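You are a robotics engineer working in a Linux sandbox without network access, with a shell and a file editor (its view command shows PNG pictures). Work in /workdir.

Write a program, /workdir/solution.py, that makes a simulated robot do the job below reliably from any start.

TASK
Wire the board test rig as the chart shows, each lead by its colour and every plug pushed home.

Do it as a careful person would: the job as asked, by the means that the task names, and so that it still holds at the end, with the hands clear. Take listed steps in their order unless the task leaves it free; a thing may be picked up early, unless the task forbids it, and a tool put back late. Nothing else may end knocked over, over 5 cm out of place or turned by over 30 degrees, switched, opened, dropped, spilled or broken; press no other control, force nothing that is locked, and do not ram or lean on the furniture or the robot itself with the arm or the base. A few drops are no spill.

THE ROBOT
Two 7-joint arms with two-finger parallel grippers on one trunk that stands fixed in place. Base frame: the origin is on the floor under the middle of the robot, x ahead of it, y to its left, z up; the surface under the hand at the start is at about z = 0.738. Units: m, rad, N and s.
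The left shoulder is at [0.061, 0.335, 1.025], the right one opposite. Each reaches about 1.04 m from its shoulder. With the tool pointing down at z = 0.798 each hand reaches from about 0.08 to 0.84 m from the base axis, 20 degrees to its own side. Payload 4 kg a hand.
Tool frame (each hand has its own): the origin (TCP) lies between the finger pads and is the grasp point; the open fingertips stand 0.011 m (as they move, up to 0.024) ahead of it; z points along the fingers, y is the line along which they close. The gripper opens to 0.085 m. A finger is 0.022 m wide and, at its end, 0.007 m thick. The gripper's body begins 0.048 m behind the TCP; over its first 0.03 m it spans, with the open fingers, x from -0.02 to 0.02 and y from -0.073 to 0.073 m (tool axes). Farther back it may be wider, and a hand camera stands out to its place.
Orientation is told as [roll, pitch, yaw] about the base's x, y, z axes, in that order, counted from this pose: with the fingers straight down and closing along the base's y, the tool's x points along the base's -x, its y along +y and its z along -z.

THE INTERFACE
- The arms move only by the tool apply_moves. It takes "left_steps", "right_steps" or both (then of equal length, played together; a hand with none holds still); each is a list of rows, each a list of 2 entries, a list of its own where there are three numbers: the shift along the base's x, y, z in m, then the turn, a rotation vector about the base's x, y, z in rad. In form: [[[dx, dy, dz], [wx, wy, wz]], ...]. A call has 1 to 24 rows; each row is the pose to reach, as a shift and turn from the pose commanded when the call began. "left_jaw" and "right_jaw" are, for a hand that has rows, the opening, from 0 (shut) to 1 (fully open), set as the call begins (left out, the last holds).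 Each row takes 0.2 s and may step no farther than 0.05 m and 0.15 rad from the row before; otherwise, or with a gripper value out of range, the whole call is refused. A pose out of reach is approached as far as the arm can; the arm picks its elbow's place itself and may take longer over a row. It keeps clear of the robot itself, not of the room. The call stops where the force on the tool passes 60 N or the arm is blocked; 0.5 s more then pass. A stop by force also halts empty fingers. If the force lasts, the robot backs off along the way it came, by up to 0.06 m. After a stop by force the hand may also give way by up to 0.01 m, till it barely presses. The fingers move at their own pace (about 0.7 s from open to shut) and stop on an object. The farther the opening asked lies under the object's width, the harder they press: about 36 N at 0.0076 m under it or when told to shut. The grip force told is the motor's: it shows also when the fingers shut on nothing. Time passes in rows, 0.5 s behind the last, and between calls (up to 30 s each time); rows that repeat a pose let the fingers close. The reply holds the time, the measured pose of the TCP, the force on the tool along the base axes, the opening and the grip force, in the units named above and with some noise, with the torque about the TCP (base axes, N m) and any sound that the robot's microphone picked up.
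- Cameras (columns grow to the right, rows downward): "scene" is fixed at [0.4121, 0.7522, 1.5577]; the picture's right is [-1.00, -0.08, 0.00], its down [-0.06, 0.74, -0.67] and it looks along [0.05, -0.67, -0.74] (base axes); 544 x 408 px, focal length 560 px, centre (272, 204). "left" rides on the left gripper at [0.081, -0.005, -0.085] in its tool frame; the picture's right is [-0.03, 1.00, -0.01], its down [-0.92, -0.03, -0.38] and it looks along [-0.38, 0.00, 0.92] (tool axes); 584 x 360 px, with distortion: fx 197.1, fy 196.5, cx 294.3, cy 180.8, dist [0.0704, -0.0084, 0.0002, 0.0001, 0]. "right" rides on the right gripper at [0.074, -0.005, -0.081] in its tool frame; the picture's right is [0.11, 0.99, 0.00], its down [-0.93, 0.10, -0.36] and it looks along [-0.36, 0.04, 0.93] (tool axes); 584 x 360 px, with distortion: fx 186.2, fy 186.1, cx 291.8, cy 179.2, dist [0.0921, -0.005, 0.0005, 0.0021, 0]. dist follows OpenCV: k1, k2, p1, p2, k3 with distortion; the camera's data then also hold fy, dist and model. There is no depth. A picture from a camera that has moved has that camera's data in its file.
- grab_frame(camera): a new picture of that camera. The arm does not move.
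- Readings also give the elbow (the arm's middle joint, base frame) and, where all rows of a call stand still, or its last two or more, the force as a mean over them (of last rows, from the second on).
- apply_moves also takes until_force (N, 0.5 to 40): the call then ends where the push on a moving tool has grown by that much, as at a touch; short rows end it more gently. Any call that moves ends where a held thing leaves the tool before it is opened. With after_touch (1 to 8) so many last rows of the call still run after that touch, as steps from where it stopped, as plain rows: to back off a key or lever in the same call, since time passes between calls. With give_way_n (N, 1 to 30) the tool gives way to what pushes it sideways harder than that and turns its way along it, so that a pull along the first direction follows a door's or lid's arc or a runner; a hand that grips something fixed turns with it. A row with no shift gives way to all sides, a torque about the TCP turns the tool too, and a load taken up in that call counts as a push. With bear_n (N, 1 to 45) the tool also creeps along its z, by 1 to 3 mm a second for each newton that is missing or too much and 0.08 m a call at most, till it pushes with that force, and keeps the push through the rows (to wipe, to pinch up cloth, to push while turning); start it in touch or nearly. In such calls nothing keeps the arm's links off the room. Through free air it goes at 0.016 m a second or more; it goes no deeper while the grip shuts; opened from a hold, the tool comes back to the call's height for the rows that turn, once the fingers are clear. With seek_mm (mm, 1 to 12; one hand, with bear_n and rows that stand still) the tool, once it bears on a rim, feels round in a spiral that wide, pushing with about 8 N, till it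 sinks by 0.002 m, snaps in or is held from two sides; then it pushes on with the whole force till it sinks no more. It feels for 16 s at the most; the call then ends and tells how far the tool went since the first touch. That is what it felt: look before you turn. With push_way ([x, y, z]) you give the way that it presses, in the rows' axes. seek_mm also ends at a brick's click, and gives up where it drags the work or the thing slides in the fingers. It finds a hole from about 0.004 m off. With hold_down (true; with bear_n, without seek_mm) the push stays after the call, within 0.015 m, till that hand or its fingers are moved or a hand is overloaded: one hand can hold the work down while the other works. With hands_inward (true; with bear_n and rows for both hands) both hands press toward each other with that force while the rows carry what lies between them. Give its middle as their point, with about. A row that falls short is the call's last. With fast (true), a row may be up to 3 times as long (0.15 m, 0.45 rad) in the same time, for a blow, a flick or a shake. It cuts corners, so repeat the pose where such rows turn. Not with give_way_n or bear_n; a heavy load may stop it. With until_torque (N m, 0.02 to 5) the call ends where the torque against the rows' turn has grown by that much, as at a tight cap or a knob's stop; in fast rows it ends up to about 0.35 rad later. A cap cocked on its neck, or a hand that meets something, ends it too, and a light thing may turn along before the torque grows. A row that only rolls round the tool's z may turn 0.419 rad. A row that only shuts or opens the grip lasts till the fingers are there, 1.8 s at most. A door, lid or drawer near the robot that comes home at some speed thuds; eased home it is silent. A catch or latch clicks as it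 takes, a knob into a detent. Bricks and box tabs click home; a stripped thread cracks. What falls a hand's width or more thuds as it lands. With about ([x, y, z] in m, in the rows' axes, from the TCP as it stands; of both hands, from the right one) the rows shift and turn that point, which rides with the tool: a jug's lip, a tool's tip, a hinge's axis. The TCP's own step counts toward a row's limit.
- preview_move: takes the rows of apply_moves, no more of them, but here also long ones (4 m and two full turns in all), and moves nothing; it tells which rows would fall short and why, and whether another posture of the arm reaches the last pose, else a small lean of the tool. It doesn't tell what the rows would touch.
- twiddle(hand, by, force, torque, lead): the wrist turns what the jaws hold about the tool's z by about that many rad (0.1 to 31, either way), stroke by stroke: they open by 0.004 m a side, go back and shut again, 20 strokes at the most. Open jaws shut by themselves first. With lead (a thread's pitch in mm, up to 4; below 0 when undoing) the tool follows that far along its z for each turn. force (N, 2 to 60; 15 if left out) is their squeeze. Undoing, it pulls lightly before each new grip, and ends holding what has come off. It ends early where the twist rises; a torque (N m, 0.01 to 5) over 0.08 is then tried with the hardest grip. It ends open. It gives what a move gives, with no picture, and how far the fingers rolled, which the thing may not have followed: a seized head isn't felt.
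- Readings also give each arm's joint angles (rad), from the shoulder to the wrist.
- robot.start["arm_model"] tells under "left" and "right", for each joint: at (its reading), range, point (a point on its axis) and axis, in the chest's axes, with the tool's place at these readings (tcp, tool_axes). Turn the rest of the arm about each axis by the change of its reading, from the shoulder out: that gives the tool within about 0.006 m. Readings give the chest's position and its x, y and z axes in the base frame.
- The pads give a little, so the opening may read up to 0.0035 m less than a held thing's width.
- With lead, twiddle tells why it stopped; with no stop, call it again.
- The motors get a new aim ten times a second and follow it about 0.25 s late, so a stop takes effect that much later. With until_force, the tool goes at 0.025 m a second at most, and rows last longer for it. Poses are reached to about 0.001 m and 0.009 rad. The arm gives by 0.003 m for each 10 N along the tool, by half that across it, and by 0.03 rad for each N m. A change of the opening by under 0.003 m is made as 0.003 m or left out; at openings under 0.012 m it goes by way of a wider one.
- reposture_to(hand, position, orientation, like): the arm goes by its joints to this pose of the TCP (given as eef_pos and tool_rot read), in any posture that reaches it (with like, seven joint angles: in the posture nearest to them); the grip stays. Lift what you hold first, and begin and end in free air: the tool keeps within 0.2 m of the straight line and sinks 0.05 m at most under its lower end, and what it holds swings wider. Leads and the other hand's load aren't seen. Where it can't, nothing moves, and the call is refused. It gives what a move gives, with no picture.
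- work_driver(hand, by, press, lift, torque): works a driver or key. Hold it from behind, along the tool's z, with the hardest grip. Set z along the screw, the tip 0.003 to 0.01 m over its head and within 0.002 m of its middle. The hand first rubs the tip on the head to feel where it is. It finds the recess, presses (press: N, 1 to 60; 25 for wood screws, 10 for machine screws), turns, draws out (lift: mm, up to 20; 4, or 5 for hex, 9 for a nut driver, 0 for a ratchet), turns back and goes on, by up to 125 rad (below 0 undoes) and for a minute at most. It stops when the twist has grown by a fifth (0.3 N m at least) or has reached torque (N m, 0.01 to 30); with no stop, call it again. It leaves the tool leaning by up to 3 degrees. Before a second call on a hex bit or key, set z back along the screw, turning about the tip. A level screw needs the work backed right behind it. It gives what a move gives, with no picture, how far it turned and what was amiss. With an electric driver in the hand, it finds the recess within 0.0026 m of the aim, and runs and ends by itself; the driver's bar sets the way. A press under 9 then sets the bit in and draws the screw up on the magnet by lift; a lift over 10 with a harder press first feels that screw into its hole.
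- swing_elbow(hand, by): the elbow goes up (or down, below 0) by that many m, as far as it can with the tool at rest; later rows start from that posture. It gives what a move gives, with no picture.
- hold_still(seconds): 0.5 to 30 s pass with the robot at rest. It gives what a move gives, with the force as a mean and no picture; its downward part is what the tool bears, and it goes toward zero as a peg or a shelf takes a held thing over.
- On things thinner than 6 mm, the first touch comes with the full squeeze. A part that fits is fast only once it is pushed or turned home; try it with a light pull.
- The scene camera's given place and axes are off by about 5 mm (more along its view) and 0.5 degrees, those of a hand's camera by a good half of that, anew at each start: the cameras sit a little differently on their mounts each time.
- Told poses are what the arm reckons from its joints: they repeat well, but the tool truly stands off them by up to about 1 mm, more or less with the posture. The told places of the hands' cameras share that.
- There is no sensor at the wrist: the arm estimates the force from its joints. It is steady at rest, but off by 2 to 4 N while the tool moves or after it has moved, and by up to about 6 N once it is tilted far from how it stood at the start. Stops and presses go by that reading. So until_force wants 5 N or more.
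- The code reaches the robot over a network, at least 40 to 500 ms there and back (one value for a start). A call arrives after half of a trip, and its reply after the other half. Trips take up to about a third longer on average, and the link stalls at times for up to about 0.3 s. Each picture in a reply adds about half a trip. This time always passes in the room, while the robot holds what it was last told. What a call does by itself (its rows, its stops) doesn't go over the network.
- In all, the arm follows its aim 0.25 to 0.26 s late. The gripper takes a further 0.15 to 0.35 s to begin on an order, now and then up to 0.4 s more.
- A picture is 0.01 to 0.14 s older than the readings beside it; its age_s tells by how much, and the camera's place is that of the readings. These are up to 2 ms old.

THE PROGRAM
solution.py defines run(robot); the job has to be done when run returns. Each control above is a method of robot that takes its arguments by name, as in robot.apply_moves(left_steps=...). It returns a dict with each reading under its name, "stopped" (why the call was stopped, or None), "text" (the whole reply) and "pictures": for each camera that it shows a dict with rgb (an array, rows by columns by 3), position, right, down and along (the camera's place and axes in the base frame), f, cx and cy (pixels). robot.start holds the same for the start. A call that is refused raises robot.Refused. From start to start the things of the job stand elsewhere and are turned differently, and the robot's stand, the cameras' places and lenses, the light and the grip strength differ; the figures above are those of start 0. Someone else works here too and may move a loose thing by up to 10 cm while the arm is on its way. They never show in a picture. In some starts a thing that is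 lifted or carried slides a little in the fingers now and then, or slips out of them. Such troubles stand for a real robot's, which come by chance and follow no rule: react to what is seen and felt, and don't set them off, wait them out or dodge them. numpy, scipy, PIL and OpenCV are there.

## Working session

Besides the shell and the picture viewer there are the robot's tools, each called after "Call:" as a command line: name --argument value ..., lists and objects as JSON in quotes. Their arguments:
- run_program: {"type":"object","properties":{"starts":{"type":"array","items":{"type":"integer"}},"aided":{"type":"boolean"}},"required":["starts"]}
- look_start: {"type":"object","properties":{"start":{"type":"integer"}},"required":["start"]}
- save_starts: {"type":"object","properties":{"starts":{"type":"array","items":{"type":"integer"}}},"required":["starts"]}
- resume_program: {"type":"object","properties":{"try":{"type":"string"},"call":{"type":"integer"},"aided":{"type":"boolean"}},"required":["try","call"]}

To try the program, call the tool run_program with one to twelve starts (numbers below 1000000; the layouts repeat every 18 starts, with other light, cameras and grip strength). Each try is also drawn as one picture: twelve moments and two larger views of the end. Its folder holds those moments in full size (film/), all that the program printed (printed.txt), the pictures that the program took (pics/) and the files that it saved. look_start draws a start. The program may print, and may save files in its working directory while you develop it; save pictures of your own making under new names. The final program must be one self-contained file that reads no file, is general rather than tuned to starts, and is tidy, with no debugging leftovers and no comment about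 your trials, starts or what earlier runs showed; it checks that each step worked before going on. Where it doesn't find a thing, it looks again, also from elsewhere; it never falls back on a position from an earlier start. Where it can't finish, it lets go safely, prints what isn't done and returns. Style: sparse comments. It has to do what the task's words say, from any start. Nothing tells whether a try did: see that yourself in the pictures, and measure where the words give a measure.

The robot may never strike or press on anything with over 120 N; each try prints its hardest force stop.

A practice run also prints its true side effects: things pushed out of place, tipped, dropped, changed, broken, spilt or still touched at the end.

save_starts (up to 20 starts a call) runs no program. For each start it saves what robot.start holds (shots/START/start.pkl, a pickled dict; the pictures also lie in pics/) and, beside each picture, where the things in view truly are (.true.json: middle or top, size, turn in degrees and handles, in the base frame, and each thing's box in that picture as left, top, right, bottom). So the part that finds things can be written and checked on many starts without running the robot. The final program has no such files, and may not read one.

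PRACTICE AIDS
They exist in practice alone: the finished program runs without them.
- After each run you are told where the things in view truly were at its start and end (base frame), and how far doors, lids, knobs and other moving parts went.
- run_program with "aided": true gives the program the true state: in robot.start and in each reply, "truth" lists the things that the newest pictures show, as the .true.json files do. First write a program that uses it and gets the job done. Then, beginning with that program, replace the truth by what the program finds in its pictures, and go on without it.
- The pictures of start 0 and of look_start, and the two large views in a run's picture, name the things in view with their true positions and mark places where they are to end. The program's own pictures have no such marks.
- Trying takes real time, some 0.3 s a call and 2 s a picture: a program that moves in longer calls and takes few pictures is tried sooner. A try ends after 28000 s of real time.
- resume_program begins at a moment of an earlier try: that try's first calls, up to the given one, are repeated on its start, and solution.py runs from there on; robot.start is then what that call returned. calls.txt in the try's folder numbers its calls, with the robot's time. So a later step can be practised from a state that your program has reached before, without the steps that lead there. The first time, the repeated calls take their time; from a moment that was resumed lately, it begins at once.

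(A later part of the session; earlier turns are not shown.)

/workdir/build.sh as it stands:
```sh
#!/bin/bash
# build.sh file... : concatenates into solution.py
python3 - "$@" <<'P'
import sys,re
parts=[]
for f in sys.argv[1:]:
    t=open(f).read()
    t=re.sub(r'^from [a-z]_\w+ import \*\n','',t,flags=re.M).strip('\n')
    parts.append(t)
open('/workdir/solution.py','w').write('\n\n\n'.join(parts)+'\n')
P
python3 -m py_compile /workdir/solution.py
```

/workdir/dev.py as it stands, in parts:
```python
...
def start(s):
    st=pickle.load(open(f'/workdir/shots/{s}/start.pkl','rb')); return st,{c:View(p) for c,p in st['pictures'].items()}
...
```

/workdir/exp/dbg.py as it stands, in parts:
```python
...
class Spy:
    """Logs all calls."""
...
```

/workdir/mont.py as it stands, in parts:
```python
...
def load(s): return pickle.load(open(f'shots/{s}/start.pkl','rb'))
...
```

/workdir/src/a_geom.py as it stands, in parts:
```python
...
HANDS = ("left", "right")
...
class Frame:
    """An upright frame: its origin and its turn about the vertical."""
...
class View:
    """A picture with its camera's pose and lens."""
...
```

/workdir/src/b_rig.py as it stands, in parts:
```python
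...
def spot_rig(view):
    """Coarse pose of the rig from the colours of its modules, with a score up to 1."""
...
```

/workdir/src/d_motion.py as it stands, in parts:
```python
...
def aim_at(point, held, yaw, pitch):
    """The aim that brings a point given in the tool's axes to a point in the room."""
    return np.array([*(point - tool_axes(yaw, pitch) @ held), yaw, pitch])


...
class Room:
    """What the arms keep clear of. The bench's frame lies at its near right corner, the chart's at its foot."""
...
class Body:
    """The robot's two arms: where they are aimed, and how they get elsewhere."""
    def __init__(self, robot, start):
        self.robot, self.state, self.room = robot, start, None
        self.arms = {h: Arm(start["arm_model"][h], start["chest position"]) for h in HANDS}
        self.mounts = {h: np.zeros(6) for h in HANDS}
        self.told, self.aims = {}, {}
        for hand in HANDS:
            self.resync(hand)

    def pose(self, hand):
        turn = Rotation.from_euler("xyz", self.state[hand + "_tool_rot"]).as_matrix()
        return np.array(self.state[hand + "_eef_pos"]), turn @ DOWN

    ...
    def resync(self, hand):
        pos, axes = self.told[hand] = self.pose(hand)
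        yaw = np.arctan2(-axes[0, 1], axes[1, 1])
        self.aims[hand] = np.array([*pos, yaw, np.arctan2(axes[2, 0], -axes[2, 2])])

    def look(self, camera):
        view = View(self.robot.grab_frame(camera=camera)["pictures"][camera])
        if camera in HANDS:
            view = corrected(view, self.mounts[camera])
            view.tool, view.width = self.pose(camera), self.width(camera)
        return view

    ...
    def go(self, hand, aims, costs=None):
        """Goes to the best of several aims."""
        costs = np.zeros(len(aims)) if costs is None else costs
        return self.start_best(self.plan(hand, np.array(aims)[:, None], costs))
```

View /workdir/tmp/a.png

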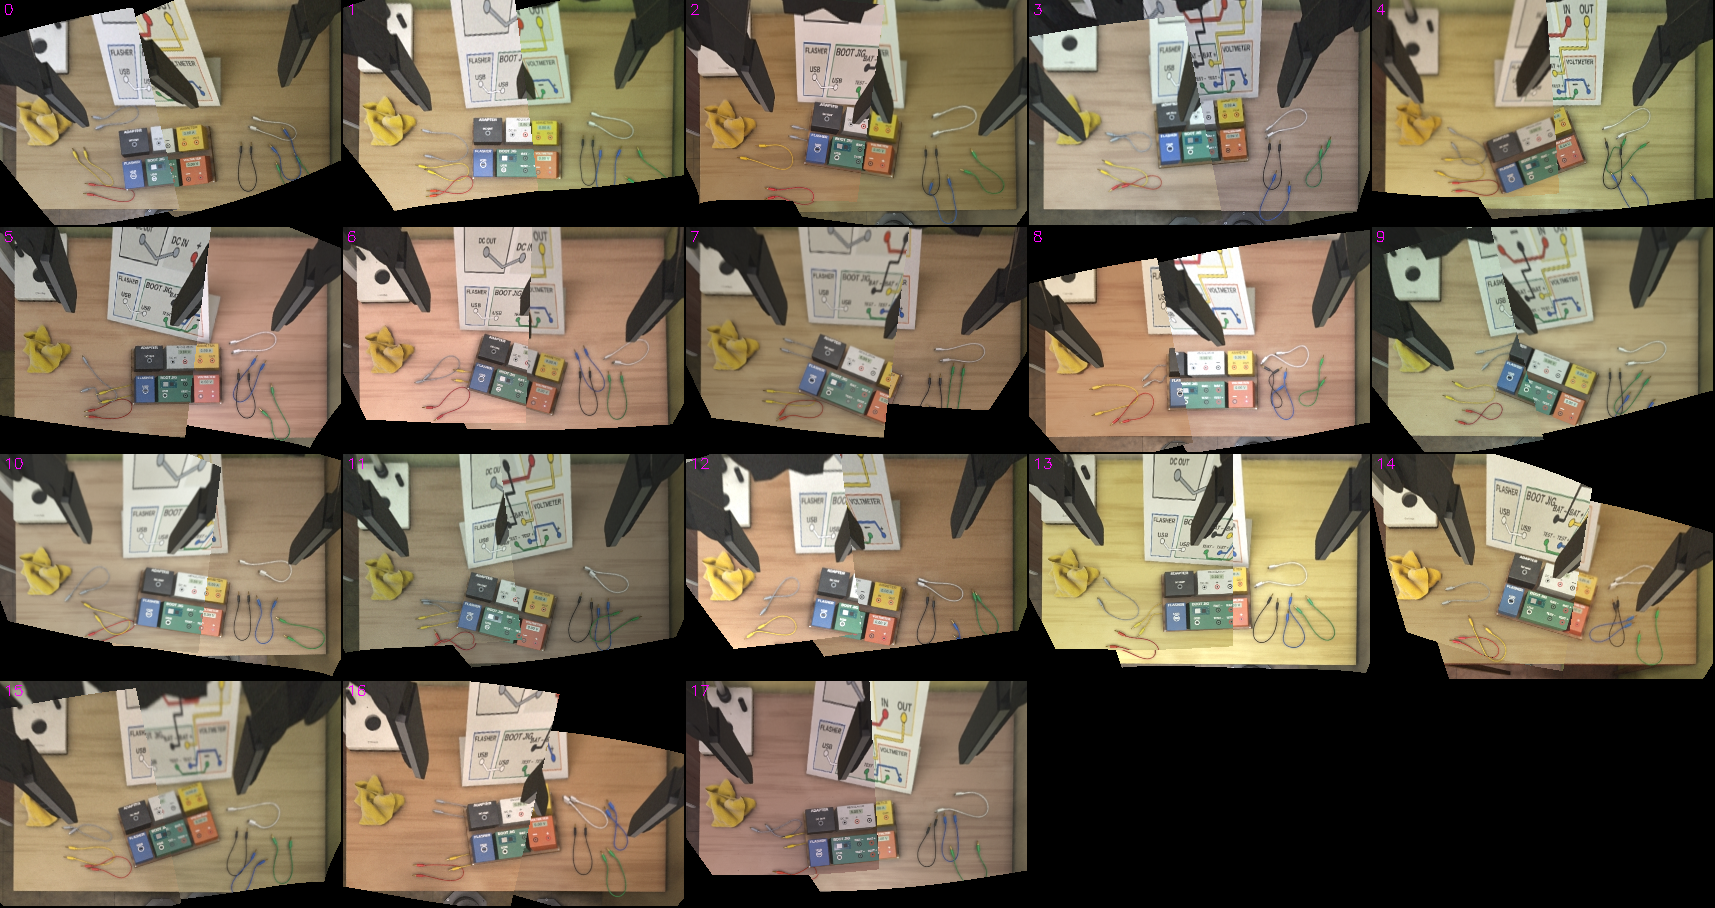

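```bash
cd /workdir; rm -f .gitignore; cat exp/e2.py; python3 - <<'E'
import pickle
for s in (0,5,8,35,25):
    st=pickle.load(open(f'/workdir/shots/{s}/start.pkl','rb')); print(st['left_eef_pos'],st['right_eef_pos'],st['left_tool_rot'],st['right_tool_rot'],st['right_joint angles'],st['chest position'])
print(st.keys())
C=pickle.load(open('/workdir/runs/018_start0/calls.pkl','rb'))
import numpy as np
for n,kw,r,t in C[-12:]: print(n,round(t,2),r.get('clock'),r.get('stopped'),[k for k in r if 'left' not in k and 'right' not in k])
print(C[-1][2].keys())
E
cat t6.py | head -30
```

```text
RIG=Rig(0.53428,0.00199,0.7882,D(-6.04))
def run(robot):
    x=X(robot); h='right'
    tip=np.array([0.0174,0,0.0461]); th=D(45)
    x.go(h,[0.56,-0.18,0.9],D(150),D(10))
    x.go(h,[0.53,-0.15,0.9],D(60),th-D(90))
    R=tool(D(60),th-D(90)); S=RIG.socket('REGULATOR -'); print(S)
    x.go(h,S+UP*0.06-R@tip)
    x.go(h,S+UP*0.005-R@tip,v=0.015)
    x.truth('black ban')
    x.shift(h,[0,0,-0.012],4)
    x.truth('black ban')
    for f in (10,15,20,28):
        x.shift(h,[0,0,0],10,bear_n=f,push_way=[0,0,-1],give_way_n=2)
        x.truth('black ban')
    x.pic('right')
    x.save()
[0.5326, 0.1083, 1.0094] [0.5299, -0.3351, 1.013] [-0.002, 0.0, 0.0] [0.0, 0.0, 0.0] [0.66, 0.59, 1.148, 1.471, -0.539, 1.424, -2.639] [0.0001, -0.0001, 1.0249]
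[0.4529, 0.3007, 1.1022] [0.5271, -0.1324, 1.0232] [0.0, -0.002, 0.002] [0.0, 0.0, 0.0] [0.042, 0.574, -0.644, 1.262, 0.335, 1.412, 2.484] [0.0001, -0.0, 1.0248]
[0.5311, 0.1145, 1.0077] [0.509, -0.3693, 1.0551] [0.002, 0.0, 0.0] [0.0, 0.0, 0.0] [0.613, 0.499, 1.145, 1.435, -0.452, 1.494, -2.623] [-0.0, -0.0, 1.0247]
[0.5326, 0.3376, 1.0267] [0.433, -0.1534, 1.0536] [0.0, 0.0, 0.0] [-0.002, -0.002, 0.0] [-0.052, 0.325, -0.681, 1.52, 0.209, 1.368, 2.496] [-0.0, -0.0001, 1.0249]
[0.4949, 0.3849, 1.0299] [0.3734, -0.0453, 1.0614] [0.0, 0.0, 0.0] [0.002, 0.0, -0.002] [0.639, 0.281, -0.127, 1.48, 0.033, 1.382, 2.372] [-0.0001, 0.0001, 1.025]
dict_keys(['stopped', 'text', 'clock', 'left_eef_pos', 'left_tool_rot', 'left_wrist_force', 'left_wrist_torque', 'left_width', 'left_grasp_force', 'left_joint angles', 'left_elbow', 'right_eef_pos', 'right_tool_rot', 'right_wrist_force', 'right_wrist_torque', 'right_width', 'right_grasp_force', 'right_joint angles', 'right_elbow', 'chest position', 'chest axes', 'pictures', 'arm_model'])
apply_moves 4.03 81.3 None ['stopped', 'text', 'clock', 'chest position', 'chest axes', 'truth', 'pictures']
grab_frame 1.26 None None ['stopped', 'text', 'taken', 'truth', 'pictures']
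apply_moves 20.24 89.9 stopped in row 3 (left hand): it sank and bears again, or is held from two sides; the commanded pose is now the measured one ['stopped', 'text', 'clock', 'chest position', 'chest axes', 'heard', 'truth', 'pictures']
grab_frame 1.1 None None ['stopped', 'text', 'taken', 'truth', 'pictures']
apply_moves 7.66 93.5 None ['stopped', 'text', 'clock', 'chest position', 'chest axes', 'heard', 'truth', 'pictures']
apply_moves 9.54 96.9 None ['stopped', 'text', 'clock', 'chest position', 'chest axes', 'truth', 'pictures']
apply_moves 7.72 100.1 None ['stopped', 'text', 'clock', 'chest position', 'chest axes', 'truth', 'pictures']
apply_moves 4.05 101.3 None ['stopped', 'text', 'clock', 'chest position', 'chest axes', 'truth', 'pictures']
grab_frame 1.67 None None ['stopped', 'text', 'taken', 'truth', 'pictures']
apply_moves 12.01 106.1 stopped in row 3 (left hand): it sank and bears again, or is held from two sides; the commanded pose is now the measured one ['stopped', 'text', 'clock', 'chest position', 'chest axes', 'heard', 'truth', 'pictures']
grab_frame 1.46 None None ['stopped', 'text', 'taken', 'truth', 'pictures']
apply_moves 9.0 109.5 None ['stopped', 'text', 'clock', 'chest position', 'chest axes', 'heard', 'truth', 'pictures']
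dict_keys(['stopped', 'text', 'clock', 'left_eef_pos', 'left_tool_rot', 'left_wrist_force', 'left_wrist_torque', 'left_width', 'left_grasp_force', 'left_joint angles', 'left_elbow', 'right_eef_pos', 'right_tool_rot', 'right_wrist_force', 'right_wrist_torque', 'right_width', 'right_grasp_force', 'right_joint angles', 'right_elbow', "left joints allow a turn about the tool's z of", 'chest position', 'chest axes', 'heard', 'truth', 'pictures'])
from dev import *
V=views('010_start0'); W=views('011_start0')
def top(v,c,h): a=rot_z(D(h))[:,0]; return patch(v,c,a,np.cross(a,UP),0.04,0.015)
ims=[top(V[1],[0.631,0.317,0.743],0),top(V[1],[0.714,0.243,0.743],98),top(V[5],[0.579,-0.35,0.746],65),top(V[5],[0.614,-0.369,0.744],55),top(V[4],[0.579,-0.35,0.754],65),top(V[4],[0.614,-0.369,0.750],55)]
a=rot_z(D(65))[:,0]; ims.append(patch(V[3],[0.579,-0.35,0.746],a,-UP,0.04,0.015))
a=rot_z(D(55))[:,0]; ims.append(patch(V[3],[0.614,-0.369,0.744],a,-UP,0.04,0.015))
S=RIG0.socket('REGULATOR -')
for v in (V[7],W[0],W[2],W[3]):
    ims.append(patch(v,S+UP*0.02,-UP,unit(np.cross(UP,S-v.pos)),0.04,0.015))
grid(ims,4)
def px(i,X,Y): return np.array([583-(X-584*(i%3)),359-(Y-360*(i//3))])
print('table corner',V[2].on_plane(px(2,1390,152),0.738),V[3].on_plane(px(3,196,559),0.738),V[2].on_plane(px(2,1660,221),0.738),V[3].on_plane(px(3,535,640),0.738))
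print('left corner',V[0].on_plane(px(0,275,174),0.738),V[0].on_plane(px(0,202,359),0.738))
for z in (0.9,0.95,1.0,1.05):
  pass
n=[]
for i,pp in ((2,[(1170,143),(1700,268)]),(3,[(0,605),(583,712)])):
    r=V[i].rays([px(i,*p) for p in pp]); n.append((unit(np.cross(*r)),V[i].pos))
d=unit(np.cross(n[0][0],n[1][0]))
print('panel edge',np.linalg.solve([n[0][0],n[1][0],[1,0,0]],[n[0][0]@n[0][1],n[1][0]@n[1][1],0.25]),d)
```

```bash
cd /workdir; python3 - <<'E'
import re
p='src/d_motion.py'; t=open(p).read()
t=t.replace('''        self.told, self.aims = {}, {}
        for hand in HANDS:
            self.resync(hand)
''','''        self.told, self.aims, self.eyes = {}, {}, {}
        for hand in HANDS:
            self.resync(hand)
            view, (pos, axes) = View(start["pictures"][hand]), self.pose(hand)
            self.eyes[hand] = ((view.pos - pos) @ axes, view.axes[:, 2] @ axes)
''')
t+='''
    def look_at(self, hand, point, distance, yaws, pitches):
        """A picture of a point; earlier yaws and pitches (degrees) are liked better."""
        eye, along = self.eyes[hand]
        aims = [aim_at(point, eye + distance * along, *np.radians([yaw, pitch])) for yaw in yaws for pitch in pitches]
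        self.go(hand, aims, [0.25 * (i + j) for i in range(len(yaws)) for j in range(len(pitches))])
        return self.look(hand)
'''
open(p,'w').write(t)
E
cat > exp/e4.py <<'E'
def run(robot):
    r=Spy(robot); b=Body(r,r.start)
    score,rig=max((spot_rig(View(p)) for p in r.start['pictures'].values()),key=lambda t:t[0])
    b.room=Room(rig,Frame(0,-0.48,rig.table,0),Frame(rig.centre[0]+0.13,rig.centre[1],rig.table,0))
    print(score,rig.centre,rig.yaw)
    V=[]
    side={'left':1,'right':-1}
    def over(h,dx,yaws,pitches): V.append((h,b.look_at(h,rig.centre+[dx,side[h]*0.35,-0.05],0.27,yaws,pitches)))
    try:
        for h in sorted(HANDS,key=lambda h:-abs(b.aims[h][1])): over(h,0,[0,20],[10,0,20])
        for h in HANDS:
            V.append((h,b.look_at(h,rig.centre+[0.04,0,0],0.25,[0,20],[-25,-15])))
            V.append((h,b.look_at(h,rig.centre,0.22,[85,60,110],[15,5])))
            V.append((h,b.look_at(h,rig.centre,0.2,[175,150,200],[25,35])))
            over(h,0,[180,160,200],[15,25,35])
    finally:
        pickle.dump((rig.__dict__,[(h,v.__dict__) for h,v in V]),open('views.pkl','wb'))
        print([(c[0][:5],round(c[3],1)) for c in r.calls])
E
./build.sh src/a_geom.py src/b_rig.py src/b_room.py src/[cd]_*.py exp/dbg.py exp/e4.py
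```

```text
(no output)
```

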